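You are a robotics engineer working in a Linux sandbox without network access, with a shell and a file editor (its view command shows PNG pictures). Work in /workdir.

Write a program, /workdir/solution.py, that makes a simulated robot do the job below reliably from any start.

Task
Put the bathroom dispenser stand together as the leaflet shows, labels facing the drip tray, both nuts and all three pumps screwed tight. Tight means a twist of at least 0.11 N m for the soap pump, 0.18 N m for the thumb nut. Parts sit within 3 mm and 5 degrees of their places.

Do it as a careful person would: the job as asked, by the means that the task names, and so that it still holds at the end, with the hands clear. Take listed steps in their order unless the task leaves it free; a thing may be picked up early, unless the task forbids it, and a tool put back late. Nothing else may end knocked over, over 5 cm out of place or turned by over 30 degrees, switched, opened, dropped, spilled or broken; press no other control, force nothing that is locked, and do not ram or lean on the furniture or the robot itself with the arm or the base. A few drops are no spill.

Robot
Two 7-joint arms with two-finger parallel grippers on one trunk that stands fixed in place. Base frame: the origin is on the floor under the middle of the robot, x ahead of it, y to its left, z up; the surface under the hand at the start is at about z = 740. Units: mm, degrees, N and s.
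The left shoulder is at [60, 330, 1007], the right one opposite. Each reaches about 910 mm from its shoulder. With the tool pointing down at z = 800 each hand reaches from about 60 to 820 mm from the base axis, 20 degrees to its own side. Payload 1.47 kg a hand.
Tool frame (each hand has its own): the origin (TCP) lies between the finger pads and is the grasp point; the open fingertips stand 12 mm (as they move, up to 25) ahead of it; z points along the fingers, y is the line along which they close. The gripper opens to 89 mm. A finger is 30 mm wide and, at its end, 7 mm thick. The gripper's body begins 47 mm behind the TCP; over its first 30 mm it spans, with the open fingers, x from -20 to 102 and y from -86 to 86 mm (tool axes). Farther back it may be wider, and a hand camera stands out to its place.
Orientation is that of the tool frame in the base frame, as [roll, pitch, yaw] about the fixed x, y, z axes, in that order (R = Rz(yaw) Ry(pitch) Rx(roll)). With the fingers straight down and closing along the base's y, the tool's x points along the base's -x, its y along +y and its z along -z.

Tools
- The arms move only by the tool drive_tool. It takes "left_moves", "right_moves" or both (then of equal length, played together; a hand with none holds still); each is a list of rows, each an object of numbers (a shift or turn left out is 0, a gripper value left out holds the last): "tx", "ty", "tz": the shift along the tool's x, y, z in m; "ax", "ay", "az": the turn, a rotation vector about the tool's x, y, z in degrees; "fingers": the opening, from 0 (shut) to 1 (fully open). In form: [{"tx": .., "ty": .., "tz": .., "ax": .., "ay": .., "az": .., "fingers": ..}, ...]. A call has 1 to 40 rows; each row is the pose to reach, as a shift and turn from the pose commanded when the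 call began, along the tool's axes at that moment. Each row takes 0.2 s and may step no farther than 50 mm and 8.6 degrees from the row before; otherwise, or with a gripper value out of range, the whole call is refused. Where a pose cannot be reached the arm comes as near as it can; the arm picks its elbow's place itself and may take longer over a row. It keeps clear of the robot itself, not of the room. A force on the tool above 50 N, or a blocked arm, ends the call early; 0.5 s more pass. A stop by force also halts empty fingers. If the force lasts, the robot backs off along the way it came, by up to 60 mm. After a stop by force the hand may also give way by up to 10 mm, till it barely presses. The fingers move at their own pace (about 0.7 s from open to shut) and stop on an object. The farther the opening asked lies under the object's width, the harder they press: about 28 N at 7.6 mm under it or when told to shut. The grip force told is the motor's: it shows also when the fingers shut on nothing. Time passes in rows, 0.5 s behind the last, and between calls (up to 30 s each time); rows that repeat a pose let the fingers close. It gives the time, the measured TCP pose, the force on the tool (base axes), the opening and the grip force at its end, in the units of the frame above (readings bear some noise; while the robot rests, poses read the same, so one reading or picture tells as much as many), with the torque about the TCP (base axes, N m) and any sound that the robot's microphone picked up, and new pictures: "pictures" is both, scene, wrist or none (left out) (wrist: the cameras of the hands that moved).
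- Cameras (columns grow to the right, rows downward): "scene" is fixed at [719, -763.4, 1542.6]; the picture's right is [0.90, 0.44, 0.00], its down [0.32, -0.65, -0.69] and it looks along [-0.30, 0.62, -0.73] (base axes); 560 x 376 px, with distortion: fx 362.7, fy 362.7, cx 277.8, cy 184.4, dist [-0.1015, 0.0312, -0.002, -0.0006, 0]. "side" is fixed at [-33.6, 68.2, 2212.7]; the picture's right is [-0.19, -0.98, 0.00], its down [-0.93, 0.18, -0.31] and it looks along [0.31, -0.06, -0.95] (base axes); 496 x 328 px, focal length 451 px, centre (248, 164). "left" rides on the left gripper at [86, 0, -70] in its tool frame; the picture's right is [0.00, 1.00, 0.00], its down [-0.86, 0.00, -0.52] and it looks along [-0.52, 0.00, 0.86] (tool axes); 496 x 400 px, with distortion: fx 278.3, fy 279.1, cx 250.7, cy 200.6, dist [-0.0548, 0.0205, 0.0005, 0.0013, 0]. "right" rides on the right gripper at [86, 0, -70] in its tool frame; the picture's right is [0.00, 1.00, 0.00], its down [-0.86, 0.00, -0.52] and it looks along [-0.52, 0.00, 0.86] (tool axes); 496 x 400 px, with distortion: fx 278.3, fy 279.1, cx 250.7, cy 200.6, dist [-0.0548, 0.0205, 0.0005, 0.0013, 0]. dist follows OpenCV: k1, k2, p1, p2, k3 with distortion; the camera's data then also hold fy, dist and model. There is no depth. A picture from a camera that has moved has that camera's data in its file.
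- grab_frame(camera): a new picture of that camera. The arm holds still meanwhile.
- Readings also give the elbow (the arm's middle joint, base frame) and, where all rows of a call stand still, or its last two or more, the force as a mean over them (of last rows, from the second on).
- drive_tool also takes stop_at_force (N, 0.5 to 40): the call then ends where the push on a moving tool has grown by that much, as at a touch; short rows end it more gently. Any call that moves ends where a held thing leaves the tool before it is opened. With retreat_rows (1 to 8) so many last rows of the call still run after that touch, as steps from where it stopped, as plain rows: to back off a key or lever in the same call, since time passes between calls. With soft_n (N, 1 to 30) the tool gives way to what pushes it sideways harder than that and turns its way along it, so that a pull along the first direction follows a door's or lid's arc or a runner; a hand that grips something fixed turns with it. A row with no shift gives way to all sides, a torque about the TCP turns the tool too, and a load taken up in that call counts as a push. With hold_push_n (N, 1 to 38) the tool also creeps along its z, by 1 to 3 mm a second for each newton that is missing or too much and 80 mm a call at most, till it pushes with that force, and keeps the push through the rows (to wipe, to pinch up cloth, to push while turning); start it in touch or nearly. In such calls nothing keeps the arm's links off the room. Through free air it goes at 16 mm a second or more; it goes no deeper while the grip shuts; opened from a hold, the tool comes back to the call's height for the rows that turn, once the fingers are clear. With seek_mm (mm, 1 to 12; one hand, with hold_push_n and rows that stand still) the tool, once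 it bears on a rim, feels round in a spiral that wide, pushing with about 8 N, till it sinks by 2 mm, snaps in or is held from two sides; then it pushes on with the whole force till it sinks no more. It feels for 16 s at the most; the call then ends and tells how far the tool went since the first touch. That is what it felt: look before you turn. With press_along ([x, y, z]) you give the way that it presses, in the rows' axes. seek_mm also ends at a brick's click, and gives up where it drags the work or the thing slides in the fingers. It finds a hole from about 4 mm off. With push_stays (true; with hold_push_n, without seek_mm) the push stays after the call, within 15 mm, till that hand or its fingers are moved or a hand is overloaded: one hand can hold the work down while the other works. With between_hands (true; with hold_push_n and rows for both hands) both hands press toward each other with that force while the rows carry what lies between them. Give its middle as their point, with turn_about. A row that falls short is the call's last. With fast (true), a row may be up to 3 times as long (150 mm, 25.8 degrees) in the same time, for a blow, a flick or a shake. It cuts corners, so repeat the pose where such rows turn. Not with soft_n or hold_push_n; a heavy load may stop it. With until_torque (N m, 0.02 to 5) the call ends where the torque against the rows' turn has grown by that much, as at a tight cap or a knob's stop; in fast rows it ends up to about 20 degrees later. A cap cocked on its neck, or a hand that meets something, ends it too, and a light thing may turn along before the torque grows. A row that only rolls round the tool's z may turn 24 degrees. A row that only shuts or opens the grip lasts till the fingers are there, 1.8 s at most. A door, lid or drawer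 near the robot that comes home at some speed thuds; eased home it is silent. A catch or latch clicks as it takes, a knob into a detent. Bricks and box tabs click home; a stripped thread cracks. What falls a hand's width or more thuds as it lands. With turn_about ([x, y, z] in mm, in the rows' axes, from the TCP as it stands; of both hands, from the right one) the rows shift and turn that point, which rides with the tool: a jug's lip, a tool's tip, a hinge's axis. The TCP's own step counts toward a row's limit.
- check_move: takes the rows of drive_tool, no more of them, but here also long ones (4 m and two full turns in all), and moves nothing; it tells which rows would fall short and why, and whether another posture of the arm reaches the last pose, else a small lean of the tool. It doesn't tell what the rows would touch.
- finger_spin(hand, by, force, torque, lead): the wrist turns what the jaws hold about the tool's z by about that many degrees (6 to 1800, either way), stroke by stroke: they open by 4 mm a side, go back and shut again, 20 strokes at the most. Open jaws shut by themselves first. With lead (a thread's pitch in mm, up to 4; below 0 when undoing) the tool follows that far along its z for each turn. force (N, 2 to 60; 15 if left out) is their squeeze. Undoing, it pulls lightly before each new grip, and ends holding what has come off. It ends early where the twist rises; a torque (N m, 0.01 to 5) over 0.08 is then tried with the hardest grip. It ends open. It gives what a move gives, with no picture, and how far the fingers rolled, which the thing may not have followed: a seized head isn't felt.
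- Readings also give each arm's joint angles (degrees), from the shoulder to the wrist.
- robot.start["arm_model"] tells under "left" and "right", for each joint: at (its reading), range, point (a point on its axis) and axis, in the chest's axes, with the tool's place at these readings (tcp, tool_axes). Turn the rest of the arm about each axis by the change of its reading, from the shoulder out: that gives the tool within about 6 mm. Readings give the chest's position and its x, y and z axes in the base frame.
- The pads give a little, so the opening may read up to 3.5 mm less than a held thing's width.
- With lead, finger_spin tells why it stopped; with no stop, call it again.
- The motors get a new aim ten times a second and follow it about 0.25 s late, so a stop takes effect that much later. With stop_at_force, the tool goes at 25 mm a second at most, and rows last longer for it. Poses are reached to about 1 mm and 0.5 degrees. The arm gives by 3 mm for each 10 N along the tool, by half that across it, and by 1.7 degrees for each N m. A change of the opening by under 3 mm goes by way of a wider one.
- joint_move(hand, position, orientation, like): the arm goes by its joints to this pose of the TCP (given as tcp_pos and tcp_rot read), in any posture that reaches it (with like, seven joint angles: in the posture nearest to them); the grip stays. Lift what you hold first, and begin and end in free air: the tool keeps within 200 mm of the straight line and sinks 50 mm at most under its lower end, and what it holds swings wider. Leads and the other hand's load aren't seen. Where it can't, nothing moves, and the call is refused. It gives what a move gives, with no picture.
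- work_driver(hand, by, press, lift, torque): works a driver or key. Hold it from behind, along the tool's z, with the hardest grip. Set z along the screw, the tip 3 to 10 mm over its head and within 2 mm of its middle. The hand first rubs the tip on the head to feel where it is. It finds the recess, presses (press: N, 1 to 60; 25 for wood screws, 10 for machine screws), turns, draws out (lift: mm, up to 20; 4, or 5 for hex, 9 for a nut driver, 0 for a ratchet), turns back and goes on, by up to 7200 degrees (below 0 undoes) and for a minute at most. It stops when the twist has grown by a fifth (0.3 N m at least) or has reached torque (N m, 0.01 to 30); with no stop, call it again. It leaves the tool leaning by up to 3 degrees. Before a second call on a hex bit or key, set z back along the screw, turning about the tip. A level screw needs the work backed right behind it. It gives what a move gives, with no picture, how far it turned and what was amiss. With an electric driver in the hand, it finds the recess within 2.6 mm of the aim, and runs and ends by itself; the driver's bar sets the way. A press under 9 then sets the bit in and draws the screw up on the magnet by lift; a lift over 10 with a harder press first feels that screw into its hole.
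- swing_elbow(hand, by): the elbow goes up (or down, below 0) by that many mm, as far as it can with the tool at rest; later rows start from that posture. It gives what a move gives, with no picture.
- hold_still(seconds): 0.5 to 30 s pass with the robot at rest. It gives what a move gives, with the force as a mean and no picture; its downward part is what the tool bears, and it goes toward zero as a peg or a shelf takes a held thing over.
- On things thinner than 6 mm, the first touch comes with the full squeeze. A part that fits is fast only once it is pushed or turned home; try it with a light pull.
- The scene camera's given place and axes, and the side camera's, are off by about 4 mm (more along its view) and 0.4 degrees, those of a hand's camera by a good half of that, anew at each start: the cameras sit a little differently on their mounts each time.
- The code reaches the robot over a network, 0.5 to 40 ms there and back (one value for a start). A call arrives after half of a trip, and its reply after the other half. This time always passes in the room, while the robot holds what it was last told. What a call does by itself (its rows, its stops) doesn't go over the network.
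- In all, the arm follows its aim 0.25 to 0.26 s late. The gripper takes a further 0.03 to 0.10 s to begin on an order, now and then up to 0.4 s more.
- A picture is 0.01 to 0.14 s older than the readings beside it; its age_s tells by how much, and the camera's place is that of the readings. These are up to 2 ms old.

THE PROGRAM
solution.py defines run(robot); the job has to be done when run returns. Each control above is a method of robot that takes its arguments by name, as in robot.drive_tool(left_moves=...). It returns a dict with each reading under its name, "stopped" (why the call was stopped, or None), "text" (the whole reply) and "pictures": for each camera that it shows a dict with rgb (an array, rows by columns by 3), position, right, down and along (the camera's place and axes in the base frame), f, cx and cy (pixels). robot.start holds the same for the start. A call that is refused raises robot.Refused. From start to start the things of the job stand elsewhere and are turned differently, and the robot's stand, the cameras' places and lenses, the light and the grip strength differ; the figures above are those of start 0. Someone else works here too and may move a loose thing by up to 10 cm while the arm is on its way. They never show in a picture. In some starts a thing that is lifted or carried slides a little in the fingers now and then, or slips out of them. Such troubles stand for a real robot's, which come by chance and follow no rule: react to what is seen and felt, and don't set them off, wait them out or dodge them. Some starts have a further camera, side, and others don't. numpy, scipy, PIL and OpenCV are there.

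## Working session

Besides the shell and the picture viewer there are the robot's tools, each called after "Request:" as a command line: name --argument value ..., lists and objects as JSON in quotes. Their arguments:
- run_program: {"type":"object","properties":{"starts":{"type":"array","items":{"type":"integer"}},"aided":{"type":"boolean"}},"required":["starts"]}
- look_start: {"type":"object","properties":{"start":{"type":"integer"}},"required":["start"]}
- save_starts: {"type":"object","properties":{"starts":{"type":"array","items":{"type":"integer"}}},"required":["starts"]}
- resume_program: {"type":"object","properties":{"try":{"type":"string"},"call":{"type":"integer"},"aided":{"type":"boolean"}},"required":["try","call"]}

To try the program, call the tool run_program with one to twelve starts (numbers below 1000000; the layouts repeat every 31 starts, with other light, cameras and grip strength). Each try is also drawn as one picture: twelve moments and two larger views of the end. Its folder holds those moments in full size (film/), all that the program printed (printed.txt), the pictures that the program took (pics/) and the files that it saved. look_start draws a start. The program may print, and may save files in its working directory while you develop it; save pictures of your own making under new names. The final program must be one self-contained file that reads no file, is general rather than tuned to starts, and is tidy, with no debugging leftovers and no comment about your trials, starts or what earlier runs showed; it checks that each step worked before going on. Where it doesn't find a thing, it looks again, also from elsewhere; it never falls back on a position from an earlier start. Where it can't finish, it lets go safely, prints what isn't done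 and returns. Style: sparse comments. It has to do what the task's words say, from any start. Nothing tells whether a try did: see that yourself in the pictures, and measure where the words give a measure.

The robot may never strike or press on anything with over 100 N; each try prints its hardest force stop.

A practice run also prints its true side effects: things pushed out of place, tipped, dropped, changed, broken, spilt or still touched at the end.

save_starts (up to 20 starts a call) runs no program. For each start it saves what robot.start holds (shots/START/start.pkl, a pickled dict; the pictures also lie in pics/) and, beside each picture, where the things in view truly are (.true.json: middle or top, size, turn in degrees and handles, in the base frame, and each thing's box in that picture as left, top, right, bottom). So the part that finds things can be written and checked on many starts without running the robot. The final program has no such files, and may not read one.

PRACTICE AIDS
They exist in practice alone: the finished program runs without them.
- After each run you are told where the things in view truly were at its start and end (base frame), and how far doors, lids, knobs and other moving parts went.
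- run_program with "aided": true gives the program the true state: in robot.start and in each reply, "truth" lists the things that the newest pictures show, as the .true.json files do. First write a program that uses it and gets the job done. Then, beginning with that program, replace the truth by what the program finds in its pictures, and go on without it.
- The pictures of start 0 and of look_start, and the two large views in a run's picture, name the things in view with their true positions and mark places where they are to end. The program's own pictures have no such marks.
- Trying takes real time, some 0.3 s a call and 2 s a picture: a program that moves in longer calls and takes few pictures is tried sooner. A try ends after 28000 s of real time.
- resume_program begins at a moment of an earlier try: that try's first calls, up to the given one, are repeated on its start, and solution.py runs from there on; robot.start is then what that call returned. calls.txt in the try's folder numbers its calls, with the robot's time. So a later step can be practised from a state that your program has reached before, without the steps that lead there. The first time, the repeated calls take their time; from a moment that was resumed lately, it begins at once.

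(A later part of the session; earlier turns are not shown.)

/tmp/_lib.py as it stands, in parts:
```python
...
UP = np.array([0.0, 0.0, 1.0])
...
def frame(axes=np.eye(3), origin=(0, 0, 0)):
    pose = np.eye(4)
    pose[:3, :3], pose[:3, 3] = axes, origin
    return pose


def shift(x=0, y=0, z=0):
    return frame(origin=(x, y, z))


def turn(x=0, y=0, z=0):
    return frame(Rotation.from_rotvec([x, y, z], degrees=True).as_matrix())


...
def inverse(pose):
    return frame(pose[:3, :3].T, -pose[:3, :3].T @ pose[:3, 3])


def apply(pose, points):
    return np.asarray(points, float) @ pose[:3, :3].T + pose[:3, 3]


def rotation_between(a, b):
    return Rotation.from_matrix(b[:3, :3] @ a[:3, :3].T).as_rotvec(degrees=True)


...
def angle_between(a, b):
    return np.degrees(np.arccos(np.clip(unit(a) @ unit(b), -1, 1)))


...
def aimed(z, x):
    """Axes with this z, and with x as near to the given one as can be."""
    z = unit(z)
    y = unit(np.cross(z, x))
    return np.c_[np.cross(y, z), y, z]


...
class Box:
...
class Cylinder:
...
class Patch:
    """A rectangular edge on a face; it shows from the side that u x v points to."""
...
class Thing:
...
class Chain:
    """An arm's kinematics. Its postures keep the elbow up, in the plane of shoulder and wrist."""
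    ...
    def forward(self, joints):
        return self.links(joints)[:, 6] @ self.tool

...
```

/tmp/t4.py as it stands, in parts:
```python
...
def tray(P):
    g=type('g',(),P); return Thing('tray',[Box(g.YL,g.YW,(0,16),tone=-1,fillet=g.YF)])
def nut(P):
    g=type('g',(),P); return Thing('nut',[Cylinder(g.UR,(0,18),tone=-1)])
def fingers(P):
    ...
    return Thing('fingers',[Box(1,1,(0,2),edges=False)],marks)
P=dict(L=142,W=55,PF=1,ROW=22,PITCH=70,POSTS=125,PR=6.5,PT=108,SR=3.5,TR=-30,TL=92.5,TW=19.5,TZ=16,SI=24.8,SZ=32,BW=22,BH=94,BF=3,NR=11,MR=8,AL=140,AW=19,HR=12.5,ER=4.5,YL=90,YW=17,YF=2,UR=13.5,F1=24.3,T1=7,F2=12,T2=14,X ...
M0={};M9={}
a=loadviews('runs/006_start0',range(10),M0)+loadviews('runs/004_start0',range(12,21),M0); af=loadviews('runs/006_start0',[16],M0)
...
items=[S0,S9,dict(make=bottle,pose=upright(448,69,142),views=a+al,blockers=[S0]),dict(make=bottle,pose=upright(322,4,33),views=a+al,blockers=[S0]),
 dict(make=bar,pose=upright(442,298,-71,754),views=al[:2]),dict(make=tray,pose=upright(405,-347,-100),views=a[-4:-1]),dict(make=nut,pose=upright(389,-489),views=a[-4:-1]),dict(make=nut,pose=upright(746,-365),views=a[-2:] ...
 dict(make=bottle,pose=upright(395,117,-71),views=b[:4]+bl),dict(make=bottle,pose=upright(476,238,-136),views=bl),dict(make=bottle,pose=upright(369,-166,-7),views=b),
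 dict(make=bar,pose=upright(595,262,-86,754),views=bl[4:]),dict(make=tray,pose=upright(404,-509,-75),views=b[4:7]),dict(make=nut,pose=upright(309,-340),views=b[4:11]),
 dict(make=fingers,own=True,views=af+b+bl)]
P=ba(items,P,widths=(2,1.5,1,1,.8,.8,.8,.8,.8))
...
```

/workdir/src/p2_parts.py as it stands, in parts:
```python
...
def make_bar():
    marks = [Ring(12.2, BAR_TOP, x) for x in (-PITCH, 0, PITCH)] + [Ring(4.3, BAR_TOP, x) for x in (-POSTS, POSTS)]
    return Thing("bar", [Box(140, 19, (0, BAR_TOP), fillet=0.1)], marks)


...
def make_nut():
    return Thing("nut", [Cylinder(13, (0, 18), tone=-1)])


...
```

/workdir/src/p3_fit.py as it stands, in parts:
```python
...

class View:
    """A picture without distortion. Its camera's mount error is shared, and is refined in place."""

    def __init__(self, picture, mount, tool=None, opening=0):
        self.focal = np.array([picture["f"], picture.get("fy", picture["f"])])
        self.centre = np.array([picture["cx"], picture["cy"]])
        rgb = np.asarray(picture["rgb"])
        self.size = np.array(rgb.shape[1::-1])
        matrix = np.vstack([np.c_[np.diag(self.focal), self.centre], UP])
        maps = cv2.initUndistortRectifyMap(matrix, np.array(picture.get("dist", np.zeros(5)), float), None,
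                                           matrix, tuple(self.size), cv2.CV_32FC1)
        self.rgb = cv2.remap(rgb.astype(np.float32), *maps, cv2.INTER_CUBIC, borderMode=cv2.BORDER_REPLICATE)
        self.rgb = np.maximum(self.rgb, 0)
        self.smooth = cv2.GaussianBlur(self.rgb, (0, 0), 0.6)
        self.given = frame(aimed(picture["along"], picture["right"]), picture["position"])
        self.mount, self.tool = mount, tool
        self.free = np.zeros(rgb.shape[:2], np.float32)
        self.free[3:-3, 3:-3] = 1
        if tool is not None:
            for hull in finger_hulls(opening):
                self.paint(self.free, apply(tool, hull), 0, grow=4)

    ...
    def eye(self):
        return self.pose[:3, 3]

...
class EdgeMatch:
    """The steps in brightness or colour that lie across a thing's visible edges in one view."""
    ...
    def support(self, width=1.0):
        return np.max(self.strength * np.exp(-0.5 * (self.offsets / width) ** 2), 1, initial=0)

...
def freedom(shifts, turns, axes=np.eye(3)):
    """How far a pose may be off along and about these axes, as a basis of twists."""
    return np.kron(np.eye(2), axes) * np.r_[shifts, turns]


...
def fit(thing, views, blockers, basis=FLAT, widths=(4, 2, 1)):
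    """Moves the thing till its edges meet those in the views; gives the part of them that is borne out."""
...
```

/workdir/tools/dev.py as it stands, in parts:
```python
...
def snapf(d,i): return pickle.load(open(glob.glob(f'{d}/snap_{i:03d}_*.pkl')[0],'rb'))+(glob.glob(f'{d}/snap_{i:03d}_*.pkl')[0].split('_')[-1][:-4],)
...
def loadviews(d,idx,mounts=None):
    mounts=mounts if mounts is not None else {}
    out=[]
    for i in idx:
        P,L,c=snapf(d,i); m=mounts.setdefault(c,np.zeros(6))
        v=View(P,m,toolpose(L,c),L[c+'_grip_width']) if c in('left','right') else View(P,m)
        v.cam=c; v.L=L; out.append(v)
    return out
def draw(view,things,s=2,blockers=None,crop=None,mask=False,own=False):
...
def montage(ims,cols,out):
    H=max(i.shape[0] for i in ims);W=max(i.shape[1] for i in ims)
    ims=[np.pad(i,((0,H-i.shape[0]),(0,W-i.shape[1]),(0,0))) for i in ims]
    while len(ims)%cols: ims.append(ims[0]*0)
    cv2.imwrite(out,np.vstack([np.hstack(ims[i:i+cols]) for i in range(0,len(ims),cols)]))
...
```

```bash
cd /workdir; grep -v "^snap" runs/011_start29/printed.txt | sed 's/stopped in row.*as far along as the tool got/STOP/' | cut -c1-200 | sed -n '1,14p'; cat > /tmp/t5.py <<'E'
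exec(open('/workdir/tools/dev.py').read())
M={'left':np.array([0.42,-0.91,-0.2,-0.05,0.26,-0.46]),'right':np.array([-0.28,1.17,-3.4,-0.02,0,-0.07])}
ims=[]
G=shift(0,0,24.8+3)@turn(z=180)@frame(np.diag([-1.,1,-1]))
for v in loadviews('runs/011_start29',[4],M)+loadviews('runs/010_start29',[8,9,10],M):
    t=make_nut(); t.pose=v.tool@inverse(G)
    ims.append(draw(v,[t],6,crop=(t.middle,400,350),mask=True))
montage(ims,2,'view/a.png')
E
python3 /tmp/t5.py
```

```text
inhand 0.82 [ 0.  0. 21.] [-1.4 -1.6 21.4] [ 0.4  0.3 -0.2] at [ 504.6 -101.9  918.6]
   T lock bar [503.0, -101.0, 921.0] -85.0 0 [918.0, 924.0] {}
201.4 l jm [ 500.2 -100.   909.4] err [0.2 0.3 0. ] [ 0.1 -0.1  0.1] q[ 43  31   2  84  -2  65 -39] F[ 0.3  0.1 -1.2] T[0.04, 0.0, 0.0] w37.8 g28.3 None
202.3 l go [ 501.  -101.1  894. ] err [ 1.  -0.8  0.6] [ 0.1 -0.1  0.1] q[ 43  32   2  85  -2  63 -39] F[-1.   0.1 -1.6] T[-0.01, 0.03, 0.02] w37.8 g27.4 None
203.2 l fine1 [ 499.6 -100.2  893.2] err [-0.4  0.1 -0.2] [ 0.1 -0.1  0.1] q[ 43  32   2  86  -2  63 -39] F[-0.6 -0.1 -1.1] T[0.01, 0.0, 0.02] w37.8 g27.8 None
   T lock bar [500.0, -101.0, 874.0] -85.0 1 [870.0, 878.0] {}
204.6 l go [500.  -99.  888.2] err [0.9 0.5 1.5] [-0.2 -0.2  0.1] q[ 43  32   2  86  -2  61 -39] F[0.8 0.2 1.2] T[-0.25, -0.08, 0.0] w37.8 g28.5 None
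206.7 l go [ 500.2 -100.   872.5] err [ 1.1 -0.5  0.8] [-0.1 -0.3  0.2] q[ 43  33   2  87  -2  59 -39] F[ 3.9 -2.5 -0.2] T[-0.08, -0.06, 0.01] w37.8 g27.8 None
   T lock bar [500.0, -101.0, 854.0] -85.0 1 [850.0, 857.0] {}
208.2 l grip [ 500.2 -100.   872.8]  q[ 43  33   2  87  -2  60 -39] F[ 0.5  0.  -0.2] T[0.01, 0.0, -0.02] w49.6 g0.0 None
209.5 l go [500.2 -99.5 970.6] err [ 1.1 -0.  -1.1] [-0.1 -0.2  0.2] q[ 42  29   3  77  -2  74 -39] F[-0.3  0.6 -0.4] T[0.03, 0.03, 0.0] w49.6 g0.1 None
   T shampoo bottle [496.0, -32.0, 810.0] -85.0 0 [752.0, 869.0] {}
   T conditioner bottle [501.0, -101.0, 810.0] -85.0 0 [752.0, 869.0] {}
   T body wash bottle [508.0, -171.0, 810.0] -85.0 0 [752.0, 869.0] {}
```

View /workdir/view/a.png

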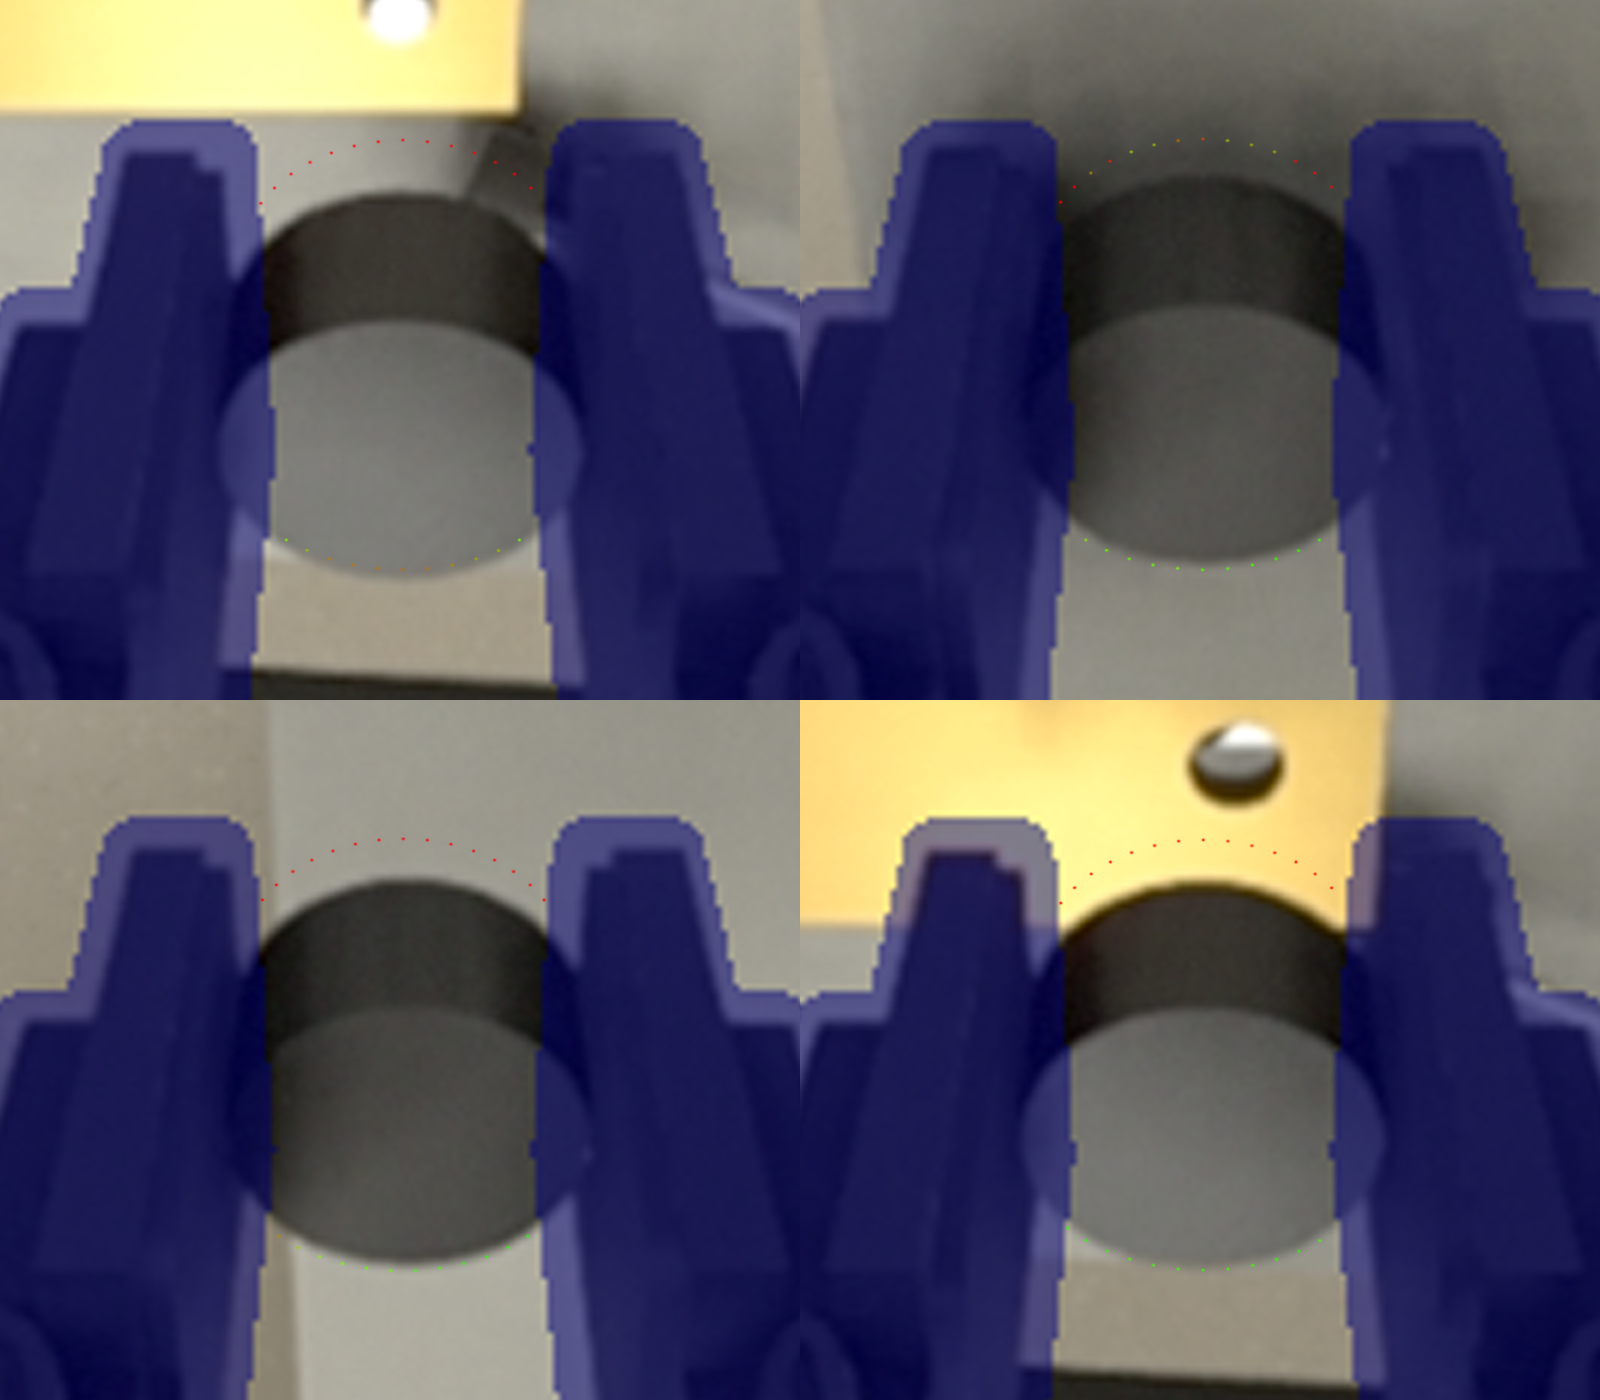

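```bash
cd /workdir; cat > /tmp/t5.py <<'E'
exec(open('/workdir/tools/dev.py').read())
M={'left':np.array([0.42,-0.91,-0.2,-0.05,0.26,-0.46]),'right':np.array([-0.28,1.17,-3.4,-0.02,0,-0.07])}
ims=[]
G=shift(0,0,24-3)@turn(z=180)@frame(np.diag([-1.,1,-1]))
for v in loadviews('runs/011_start29',[0],M)+loadviews('runs/010_start29',[1,2,3],M):
    t=make_bar(); t.pose=v.tool@inverse(G)
    s=fit(t,[v],[],freedom((6,.3,4),(1,5,.5),v.tool[:3,:3]),widths=(8,4,2,1))
    G2=inverse(t.pose)@v.tool; print(s,G2[:3,3],rotation_between(G,G2), v.given[:3,3], apply(inverse(v.tool),v.given[:3,3]))
    ims.append(draw(v,[t],2.5,mask=True)[:,350:900])
montage(ims,4,'view/a.png')
E
python3 /tmp/t5.py
```

```text
0.8177021182654413 [-1.44 -1.64 21.37] [ 0.42  0.31 -0.18] [ 511.7 -186.4 1010. ] [ 86.56  -0.87 -69.85]
0.8387148498089156 [-1.45 -1.95 20.11] [ 0.49  0.25 -0.36] [602.8 176.7 845.2] [ 86.36  -1.11 -70.3 ]
0.7415249183947559 [-1.76 -2.13 20.22] [ 0.53  0.15 -0.38] [ 603.9  177.2 1013.1] [ 86.68  -1.39 -70.3 ]
0.8055693608487708 [-4.37 -1.85 20.87] [ 0.6   0.12 -0.18] [ 511.1 -185.9 1008.9] [ 86.22  -1.06 -69.9 ]
```

View /workdir/view/a.png

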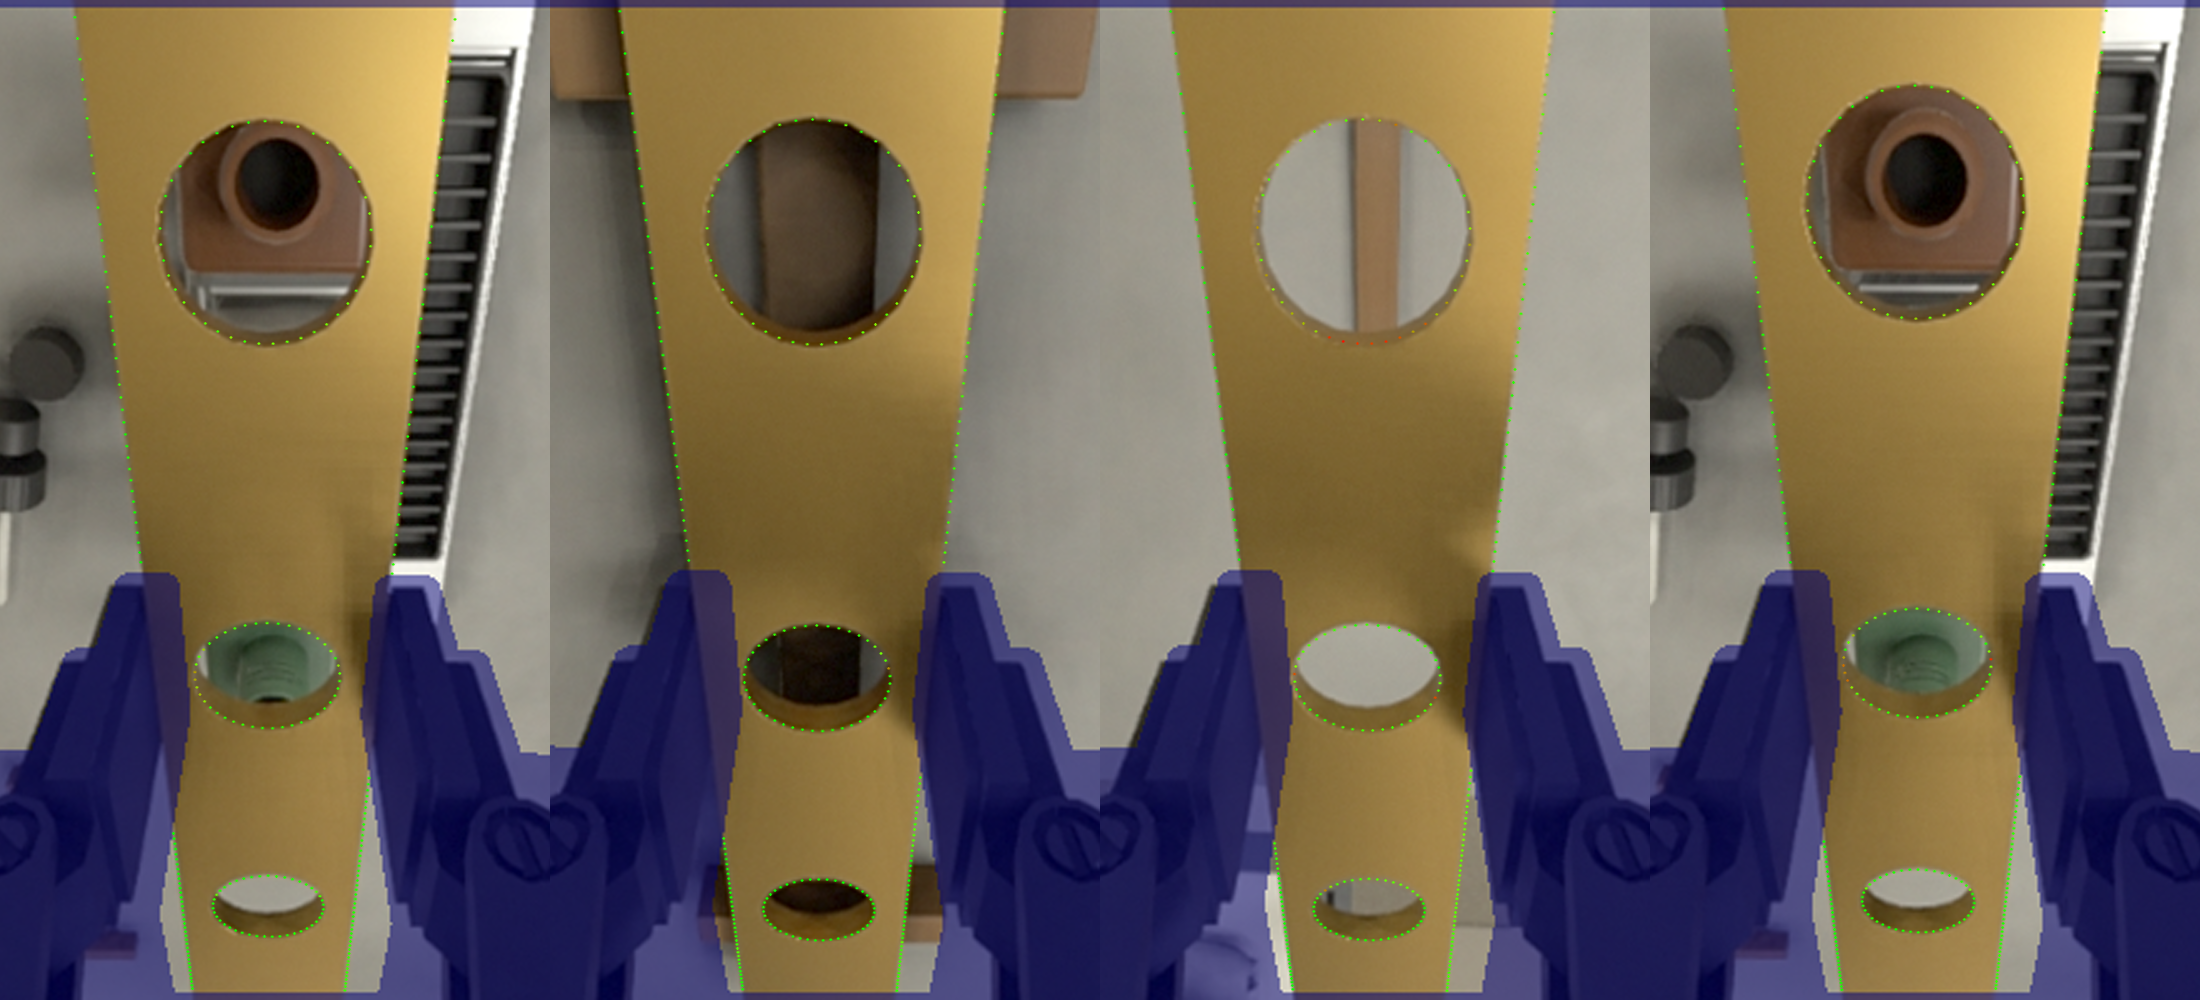

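```bash
cd /workdir; cat > /tmp/t5.py <<'E'
exec(open('/workdir/tools/dev.py').read())
for d,idx in (('runs/009_start29',[0,1,5,18,19,22,26,27,36]),('runs/010_start29',[0,1,3,8,9]),('runs/011_start29',[0,1,4]),('runs/004_start0',[9,10,12,13]),('runs/006_start0',[0,1,10,16])):
    for i,v in zip(idx,loadviews(d,idx)):
        T=inverse(v.tool)@v.given
        N=frame(aimed([-0.517,0,0.856],[0,1,0]))
        print(d,i,v.cam,T[:3,3],rotation_between(N,T),v.L[v.cam+'_grip_width'], snapf(d,i)[0].get('age_s'))
M={'left':np.array([0.42,-0.91,-0.2,-0.05,0.26,-0.46]),'right':np.array([-0.28,1.17,-3.4,-0.02,0,-0.07])}
ims=[]
for v in loadviews('runs/009_start29',[18,25,26,27],M)+loadviews('runs/010_start29',[0,1,6],M)+loadviews('runs/011_start29',[3],M):
    ims.append(draw(v,[],2,mask=True)[380:640,250:750])
montage(ims,4,'view/a.png')
E
python3 /tmp/t5.py
```

```text
runs/009_start29 0 right [ 85.49  -0.45 -70.75] [-0.05 -0.03  0.04] 0.1 0.126
runs/009_start29 1 right [ 85.86  -0.34 -70.44] [ 0.01 -0.01  0.03] 0.1 0.106
runs/009_start29 5 right [ 85.67  -0.66 -70.7 ] [-0.05  0.    0.06] 0.1 0.1
runs/009_start29 18 left [ 86.48   0.66 -69.48] [-0.01 -0.07  0.03] 0.2 0.116
runs/009_start29 19 left [ 86.8   -0.98 -69.99] [-0.05  0.06  0.07] 0.2 0.132
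runs/009_start29 22 left [ 86.51   0.64 -69.85] [ 0.   -0.03  0.03] 0.2 0.126
runs/009_start29 26 left [ 87.08  -1.07 -70.05] [-0.03 -0.04  0.05] 44.0 0.111
runs/009_start29 27 left [ 86.43  -1.04 -69.95] [0.03 0.03 0.05] 44.0 0.107
runs/009_start29 36 right [ 85.51  -0.36 -70.75] [-0.06 -0.    0.06] 56.4 0.117
runs/010_start29 0 left [ 86.17  -0.79 -70.15] [-0.05  0.04  0.07] 58.3 0.125
runs/010_start29 1 left [ 86.36  -1.11 -70.3 ] [ 0.04 -0.02  0.03] 37.9 0.1
runs/010_start29 3 left [ 86.22  -1.06 -69.9 ] [-0.04 -0.03  0.06] 37.9 0.112
runs/010_start29 8 right [ 85.99   0.35 -70.5 ] [ 0.04 -0.06  0.08] 26.5 0.125
runs/010_start29 9 right [ 85.55   0.35 -70.3 ] [-0.05 -0.02  0.04] 26.5 0.123
runs/011_start29 0 left [ 86.56  -0.87 -69.85] [-0.02 -0.01  0.05] 37.8 0.12
runs/011_start29 1 left [ 86.49  -0.83 -69.9 ] [ 0.03 -0.02  0.08] 37.8 0.125
runs/011_start29 4 right [ 85.79  -0.07 -71.05] [0.02 0.03 0.08] 26.4 0.105
runs/004_start0 9 left [ 84.18   0.53 -70.75] [ 0.01  0.01 -0.01] 88.7 0.045
runs/004_start0 10 left [ 84.04   0.48 -69.7 ] [-0.02 -0.04  0.05] 88.7 0.051
runs/004_start0 12 right [ 85.42   0.38 -70.55] [-0.02  0.04 -0.04] 89.0 0.053
runs/004_start0 13 right [ 85.38   0.26 -70.63] [-0.04 -0.02 -0.03] 89.0 0.043
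runs/006_start0 0 right [ 85.23   0.01 -70.43] [-0.07 -0.08 -0.  ] 89.0 0.027
runs/006_start0 1 right [ 85.3   -0.57 -70.68] [ 0.01 -0.02 -0.01] 89.0 0.033
runs/006_start0 10 left [ 86.34   1.46 -70.59] [-0.01  0.    0.01] 88.7 0.05
runs/006_start0 16 right [ 85.4   -0.45 -70.6 ] [ 0.01 -0.08 -0.03] 0.1 0.043
```

View /workdir/view/a.png

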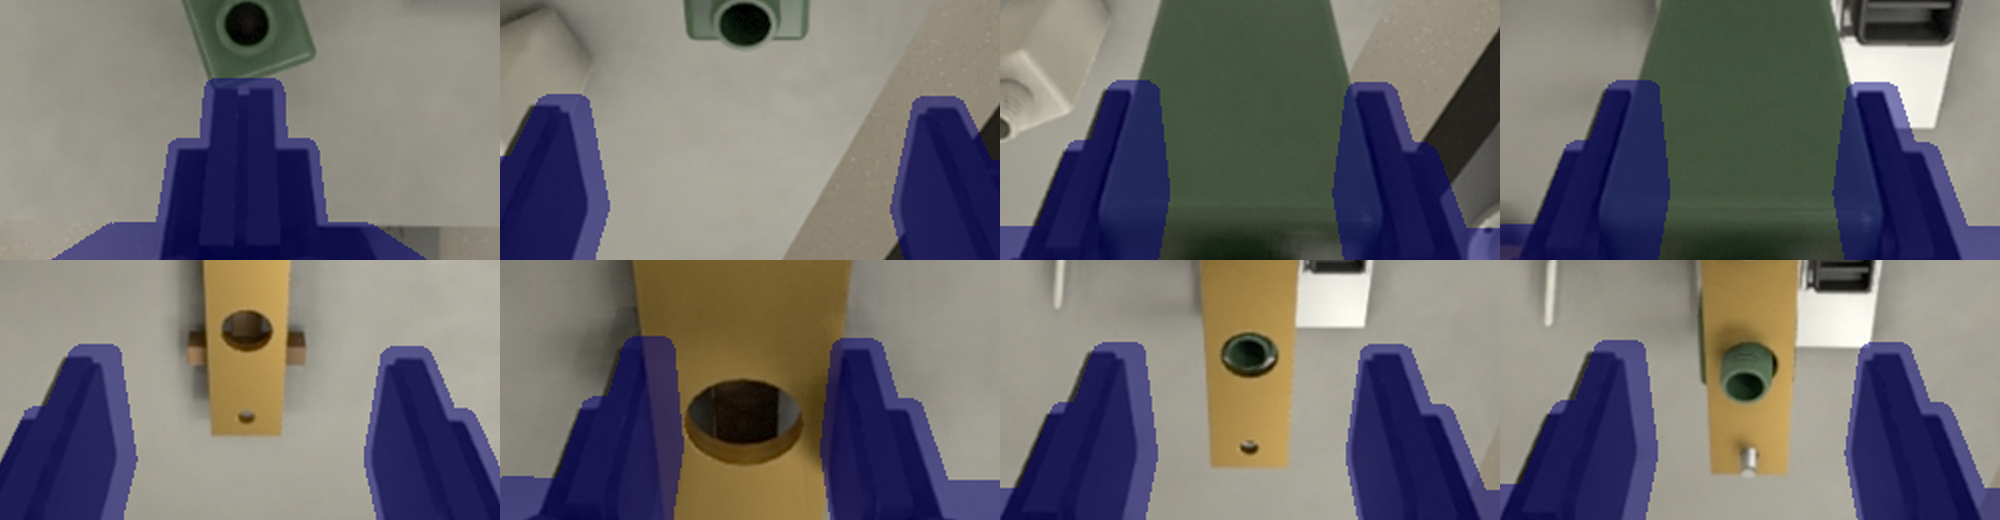

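```bash
cd /workdir; cat > /tmp/t5.py <<'E'
exec(open('/workdir/tools/dev.py').read())
for d,n in (('runs/009_start29',39),('runs/010_start29',13),('runs/004_start0',21),('runs/006_start0',22),('runs/007_start1',8),('runs/007_start2',8)):
    V=loadviews(d,range(n))
    for c in('left','right'):
        W=[v for v in V if v.cam==c]
        if len(W)<3: continue
        E=np.array([v.given[:3,3]-apply(v.tool,[86,0,-70]) for v in W])
        A=np.vstack([np.c_[np.eye(3),v.tool[:3,:3]] for v in W]); x=np.linalg.lstsq(np.vstack([A,.05*np.eye(6)[3:]]),np.r_[E.ravel(),0,0,0],rcond=None)[0]
        print(d,c,len(W),'mean',E.mean(0),'sd',E.std(0),'fit',x,'res',(A@x-E.ravel()).std())
V=loadviews('runs/009_start29',range(39))
S=pickle.load(open('shots/29/start.pkl','rb'))
for c in ('left','right'):
  ch=Chain(S['arm_model'][c],shift(0,0,1007))
  for v in [v for v in V if v.cam==c][:14]:
    F=ch.forward(np.array([v.L[c+'_joint angles']]))[0]
    print(c,v.tool[:3,3],'cam-tcp',v.given[:3,3]-apply(v.tool,[86,0,-70]),'fk-tcp',F[:3,3]-v.tool[:3,3],rotation_between(v.tool,F))
E
python3 /tmp/t5.py
```

```text
runs/009_start29 left 15 mean [ 1.08 -0.54  0.09] sd [0.27 0.29 0.21] fit [ 1.14 -0.7  -0.43 -0.31 -0.08 -0.55] res 0.17948548644451034
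runs/009_start29 right 24 mean [0.13 0.13 0.53] sd [0.28 0.31 0.11] fit [ 0.35  0.05  0.17 -0.36  0.03 -0.42] res 0.13750497373026227
runs/010_start29 left 7 mean [ 1.12 -0.31  0.14] sd [0.17 0.15 0.16] fit [ 0.68 -0.97  0.56 -0.62 -0.49  0.42] res 0.16144173335275405
runs/010_start29 right 6 mean [0.18 0.02 0.54] sd [0.21 0.22 0.18] fit [ 0.3   0.22  0.15 -0.32  0.06 -0.4 ] res 0.16022106068333403
runs/004_start0 left 12 mean [1.81 0.51 0.13] sd [0.17 0.13 0.16] fit [ 1.84 -0.47  0.   -0.12  0.98 -0.1 ] res 0.14246345434638472
runs/004_start0 right 9 mean [0.47 0.26 0.65] sd [0.23 0.15 0.23] fit [-0.02  0.41  0.06 -0.49 -0.14 -0.66] res 0.14361557119858462
runs/006_start0 left 5 mean [1.5  0.47 0.24] sd [0.04 0.1  0.09] fit [1.3  0.58 0.41 0.07 0.19 0.19] res 0.08272218836633816
runs/006_start0 right 16 mean [0.15 0.41 0.64] sd [0.3  0.3  0.26] fit [ 0.31  0.39  0.43 -0.39 -0.02 -0.24] res 0.18399642709857264
runs/007_start1 left 4 mean [-2.02 -0.1  -0.04] sd [0.11 0.21 0.25] fit [-1.46 -0.47  0.24 -0.62 -0.37 -0.05] res 0.2006377976755774
runs/007_start1 right 4 mean [-0.71 -0.14  0.57] sd [0.14 0.1  0.16] fit [-0.72 -0.38  0.59  0.   -0.24  0.02] res 0.1344524640576575
runs/007_start2 left 4 mean [-1.97  0.59 -0.02] sd [0.15 0.08 0.08] fit [-1.95  0.49 -0.12  0.04 -0.09 -0.1 ] res 0.10579154773694366
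runs/007_start2 right 4 mean [-0.88 -0.2   0.47] sd [0.14 0.16 0.18] fit [-1.27 -0.26  0.58  0.27 -0.06  0.29] res 0.16114205381517574
left [357.3 116.1 945.3] cam-tcp [ 0.68 -0.66 -0.19] fk-tcp [-0.01 -0.5   0.65] [-0.03 -0.04 -0.04]
left [401.2  82.6 946. ] cam-tcp [ 1.1  -0.61  0.01] fk-tcp [ 0.14 -0.07 -0.06] [-0.05  0.02 -0.01]
left [401.  151.7 946.3] cam-tcp [ 1.12 -1.19  0.16] fk-tcp [-0.01 -0.05  0.06] [ 0.05 -0.04  0.02]
left [453.1 116.1 937.7] cam-tcp [ 1.   -0.13  0.11] fk-tcp [0.12 0.16 0.02] [-0.01  0.06 -0.  ]
left [557.8 261.8 952.2] cam-tcp [ 0.52 -0.64  0.14] fk-tcp [-0.17  0.16  0.13] [0.06 0.02 0.05]
left [603.2 214.1 950.2] cam-tcp [ 1.16 -0.12 -0.21] fk-tcp [0.5  0.68 0.41] [ 0.01 -0.09  0.09]
left [603.1 309.8 950.2] cam-tcp [ 0.98 -1.03 -0.04] fk-tcp [-0.17 -0.78 -0.25] [-0.04  0.07 -0.05]
left [394.5 116.2 930. ] cam-tcp [ 0.86 -0.33  0.35] fk-tcp [ 0.26 -0.09  0.67] [-0.02 -0.12 -0.02]
left [394.3 117.2 980. ] cam-tcp [ 1.36 -0.67  0.05] fk-tcp [ 0.02  0.22 -0.03] [0.04 0.01 0.08]
left [496.4 -31.1 857.4] cam-tcp [ 1.07 -0.33 -0.05] fk-tcp [-0.14 -0.39 -0.27] [-0.04 -0.05 -0.01]
left [495.2 -30.9 961.1] cam-tcp [ 1.19 -0.39  0.5 ] fk-tcp [-0.45 -0.45  0.28] [-0.02  0.05 -0.08]
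left [475.8 238.  930.2] cam-tcp [ 1.41 -0.63  0.25] fk-tcp [-0.21 -0.14 -0.36] [-0.04  0.07 -0.03]
left [473.3 238.9 982.1] cam-tcp [ 1.67 -0.56  0.1 ] fk-tcp [ 0.24  0.06 -0.08] [-0.07  0.03 -0.  ]
left [ 502.2 -100.8  856.5] cam-tcp [ 1.09 -0.18 -0.25] fk-tcp [ 0.08 -0.29 -0.01] [-0.01  0.04  0.06]
right [ 480.5 -126.2 1007.8] cam-tcp [0.46 0.7  0.58] fk-tcp [ 0.01 -0.27 -0.32] [-0.05  0.09 -0.01]
right [ 501.7 -103.8 1007.4] cam-tcp [-0.26  0.33  0.39] fk-tcp [-0.37 -0.35 -0.66] [-0.04  0.09  0.01]
right [ 480.1  -82.  1007.7] cam-tcp [ 0.39 -0.56  0.49] fk-tcp [ 0.02 -0.15  0.25] [-0.01 -0.01  0.1 ]
right [ 442.7 -104.   935.5] cam-tcp [-0.1  -0.01  0.37] fk-tcp [ 0.22 -0.33  0.55] [ 0.07 -0.02 -0.07]
right [ 366.2 -509.4  865.2] cam-tcp [-0.    0.09  0.48] fk-tcp [0.17 0.32 0.33] [ 0.04 -0.02 -0.01]
right [ 406.8 -523.5  870.6] cam-tcp [0.58 0.51 0.67] fk-tcp [ 0.36 -0.45  0.8 ] [-0.1  -0.05  0.02]
right [ 406.6 -494.7  870.7] cam-tcp [ 0.5  -0.45  0.56] fk-tcp [ 0.37 -0.11  0.31] [-0.07 -0.07 -0.09]
right [ 347.  -297.   850.2] cam-tcp [-0.2  -0.07  0.57] fk-tcp [0.16 0.08 0.23] [ 0.03 -0.03  0.05]
right [ 388.1 -312.3  857. ] cam-tcp [0.38 0.33 0.66] fk-tcp [-0.11 -0.18 -0.13] [-0.05  0.04 -0.07]
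right [ 387.3 -282.2  856.4] cam-tcp [ 0.51 -0.17  0.56] fk-tcp [-0.14  0.12  0.12] [-0.03 -0.02  0.05]
right [ 408.8 -297.2  854.8] cam-tcp [-0.05 -0.16  0.65] fk-tcp [ 0.2  -0.09  0.48] [ 0.01 -0.06  0.07]
right [ 602.3 -439.4  975.3] cam-tcp [-0.18  0.11  0.44] fk-tcp [ 0.05  0.04 -0.2 ] [ 0.   -0.03 -0.02]
right [ 651.7 -375.8  968.3] cam-tcp [ 0.36 -0.41  0.36] fk-tcp [ 0.18 -0.02  0.02] [-0.03 -0.   -0.02]
right [ 403.7 -508.8  872.9] cam-tcp [0.07 0.36 0.45] fk-tcp [-0.04  0.29 -0.06] [-0.04  0.03  0.03]
```

```bash
cd /workdir; python3 - <<'E'
s=open('src/p3_fit.py').read()
s=s.replace("""        self.given = frame(aimed(picture["along"], picture["right"]), picture["position"])
""","""        place = picture["position"] if tool is None else apply(tool, CAMERA[:3, 3])
        self.given = frame(aimed(picture["along"], picture["right"]), place)
""")
s=s.replace("""class View:
""","""CAMERA = frame(aimed((-0.517, 0, 0.856), (0, 1, 0)), (85.6, 0, -70.4))


class View:
""")
s=s.replace("grow=4)","grow=3)")
open('src/p3_fit.py','w').write(s)
s=open('/tmp/t4.py').read()
s=s.replace("return Thing('nut',[Cylinder(g.UR,(0,18),tone=-1)])","return Thing('nut',[Cylinder(g.UR,(g.UB,g.UT)),Cylinder(g.UH,(0,g.UB),edges=False)])")
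s=s.replace("return Thing('tray',[Box(g.YL,g.YW,(0,16),tone=-1,fillet=g.YF)])","return Thing('tray',[Box(90,17,(0,16),tone=-1,fillet=g.YF)],[Patch((0,0,g.YZ),(g.YL,0,0),(0,g.YW,0),-1)])")
s=s.replace("YL=90,YW=17,YF=2,UR=13.5,F1=24.3,T1=7,F2=12,T2=14,X2=13","YL=87.5,YW=14.5,YZ=15,YF=2,UR=13.2,UB=5,UT=18,UH=7,F1=23.3,T1=6.1,F2=11.7,T2=12.8,X2=9,CR=16,C0=62,C1=81,DR=11.5,D0=87,D1=101,ST=4.5,TU=2.5,SPZ=95,SPR=3,SPL=32")
s=s.replace("PF=1,","PF=4,").replace("POSTS=125","POSTS=126").replace("TZ=16","TZ=14.5").replace("TR=-30,","TR=-31,").replace("SZ=32","SZ=33")
s=s.replace("P=dict(L","""def pump(P):
    g=type('g',(),P)
    return Thing('pump',[Cylinder(g.CR,(g.C0,g.C1),tone=-1),Cylinder(g.DR,(g.D0,g.D1),tone=-1),Cylinder(g.ST,(g.C1,g.D0),tone=-1),Cylinder(g.TU,(0,g.C0),tone=1),Box(g.SPR,(-g.SPL,-9),(g.SPZ-g.SPR,g.SPZ+g.SPR),tone=-1,fillet=g.SPR-.2)])
FREE=freedom((10,10,5),(10,10,10))
def findpump(c,views):
    t=pump(P); best=[]
    for yaw in range(0,360,10):
        for roll in(90,-90):
            t.pose=shift(*c)@turn(z=yaw)@turn(x=90-12)@turn(x=24)@turn(z=roll)@shift(0,10,-50)
            best.append((np.mean(np.concatenate([EdgeMatch(t,v,[],8).support(5) for v in views[:2]])),yaw,roll,t.pose))
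    best.sort(key=lambda b:-b[0]); out=[]
    for b in best[:8]:
        t.pose=b[3]; out.append((fit(t,views,[],FREE,(8,4,2,1)),t.pose))
    s,p=max(out,key=lambda o:o[0]); print('pump',s,p[:3,3],angle_between(p[:3,2],UP)); return dict(make=pump,pose=p,views=views,basis=FREE)
P=dict(L""")
s=s.replace("M0={};M9={}","M0={'right':np.array([1.6,-2,-2.8,0,.15,0])};M9={'right':np.array([-.3,1.2,-3.4,0,0,0])}")
s=s.replace(" dict(make=fingers"," findpump([385,-297,758],b[7:11]),findpump([386,-110,758],a[13:15]+a[12:13]+a[3:4]),findpump([692,-329,758],a[-1:]+a[12:13]+a[6:7]),\n dict(make=fingers")
s=s[:s.index('ims=[]')]+"""ims=[]
for it,v,s in((items[-4],b[7],6),(items[-4],b[8],6),(items[-4],b[9],6),(items[-3],a[13],5),(items[-2],a[-1],5),(items[6],a[-3],6)):
    ims.append(draw(v,[it['thing']],s,crop=(it['thing'].middle,450,300)))
montage(ims,2,'view/a.png')
"""
open('/tmp/t4.py','w').write(s)
E
time python3 /tmp/t4.py
```

```text
pump 0.5223856814099852 [ 382.11 -346.04  771.03] 102.12885947131461
pump 0.5219134079446764 [ 382.42 -158.9   772.32] 102.78114119041008
pump 0.6212366622809975 [ 672.23 -374.15  770.41] 101.78170780703125
L=142.1, W=55.0, PF=4.7, ROW=22.1, PITCH=70.3, POSTS=126.1, PR=6.9, PT=107.8, SR=3.1, TR=-30.9, TL=93.2, TW=19.4, TZ=13.9, SI=24.7, SZ=33.2, BW=21.5, BH=94.5, BF=2.9, NR=10.6, MR=7.5, AL=140.1, AW=19.0, HR=12.2, ER=4.3, YL=88.3, YW=14.5, YZ=16.0, YF=6.4, UR=12.9, UB=3.5, UT=17.2, UH=7.0, F1=22.8, T1=6.1, F2=11.8, T2=12.8, X2=8.6, CR=15.6, C0=61.6, C1=77.3, DR=11.4, D0=86.5, D1=99.6, ST=11.5, TU=2.1, SPZ=95.8, SPR=3.1, SPL=33.4
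mount [ 1.23 -2.09 -2.92  0.04  0.19  0.07] [0.14 0.16 0.11 0.03 0.03 0.02]
mount [ 0.72  0.78 -2.68 -0.12  0.01  0.06] [0.38 0.39 0.31 0.09 0.07 0.07]
mount [-0.24  1.13 -3.71 -0.07  0.03 -0.04] [0.07 0.15 0.13 0.03 0.02 0.02]
mount [ 1.61 -2.    0.28 -0.24  0.02 -0.48] [0.1  0.22 0.18 0.05 0.03 0.04]
stand 0.67 8276 [ 570.49 -116.53  740.  ] -164.3 0.0
stand 0.71 2610 [ 479.38 -103.73  740.  ] -84.8 0.0
bottle 0.7 842 [448.15  69.29 740.  ] 141.4 0.0
bottle 0.68 264 [322.05   4.82 740.  ] 33.0 0.0
bar 0.78 482 [442.14 298.93 754.  ] -71.2 0.0
tray 0.75 574 [ 404.1  -345.89  740.  ] -99.9 0.0
nut 0.69 123 [ 389.34 -489.04  740.  ] -0.0 0.0
nut 0.72 70 [ 745.74 -364.23  740.  ] -0.0 0.0
bottle 0.72 539 [394.83 116.46 740.  ] -70.3 0.0
bottle 0.54 630 [475.97 237.53 740.  ] -135.6 0.0
bottle 0.73 466 [ 369.45 -166.88  740.  ] -7.6 0.0
bar 0.88 501 [595.25 261.76 754.  ] -86.0 0.0
tray 0.62 584 [ 403.12 -508.16  740.  ] -74.9 0.0
nut 0.79 163 [ 308.92 -340.45  740.  ] 0.0 0.0
pump 0.66 521 [ 382.06 -345.78  772.95] 130.9 102.8
pump 0.7 499 [ 382.06 -158.7   772.22] -137.6 102.4
pump 0.73 288 [ 671.94 -374.17  770.42] -161.7 101.1
fingers 0.89 756
real	3m3.995s
user	2m48.657s
sys	0m3.729s
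```

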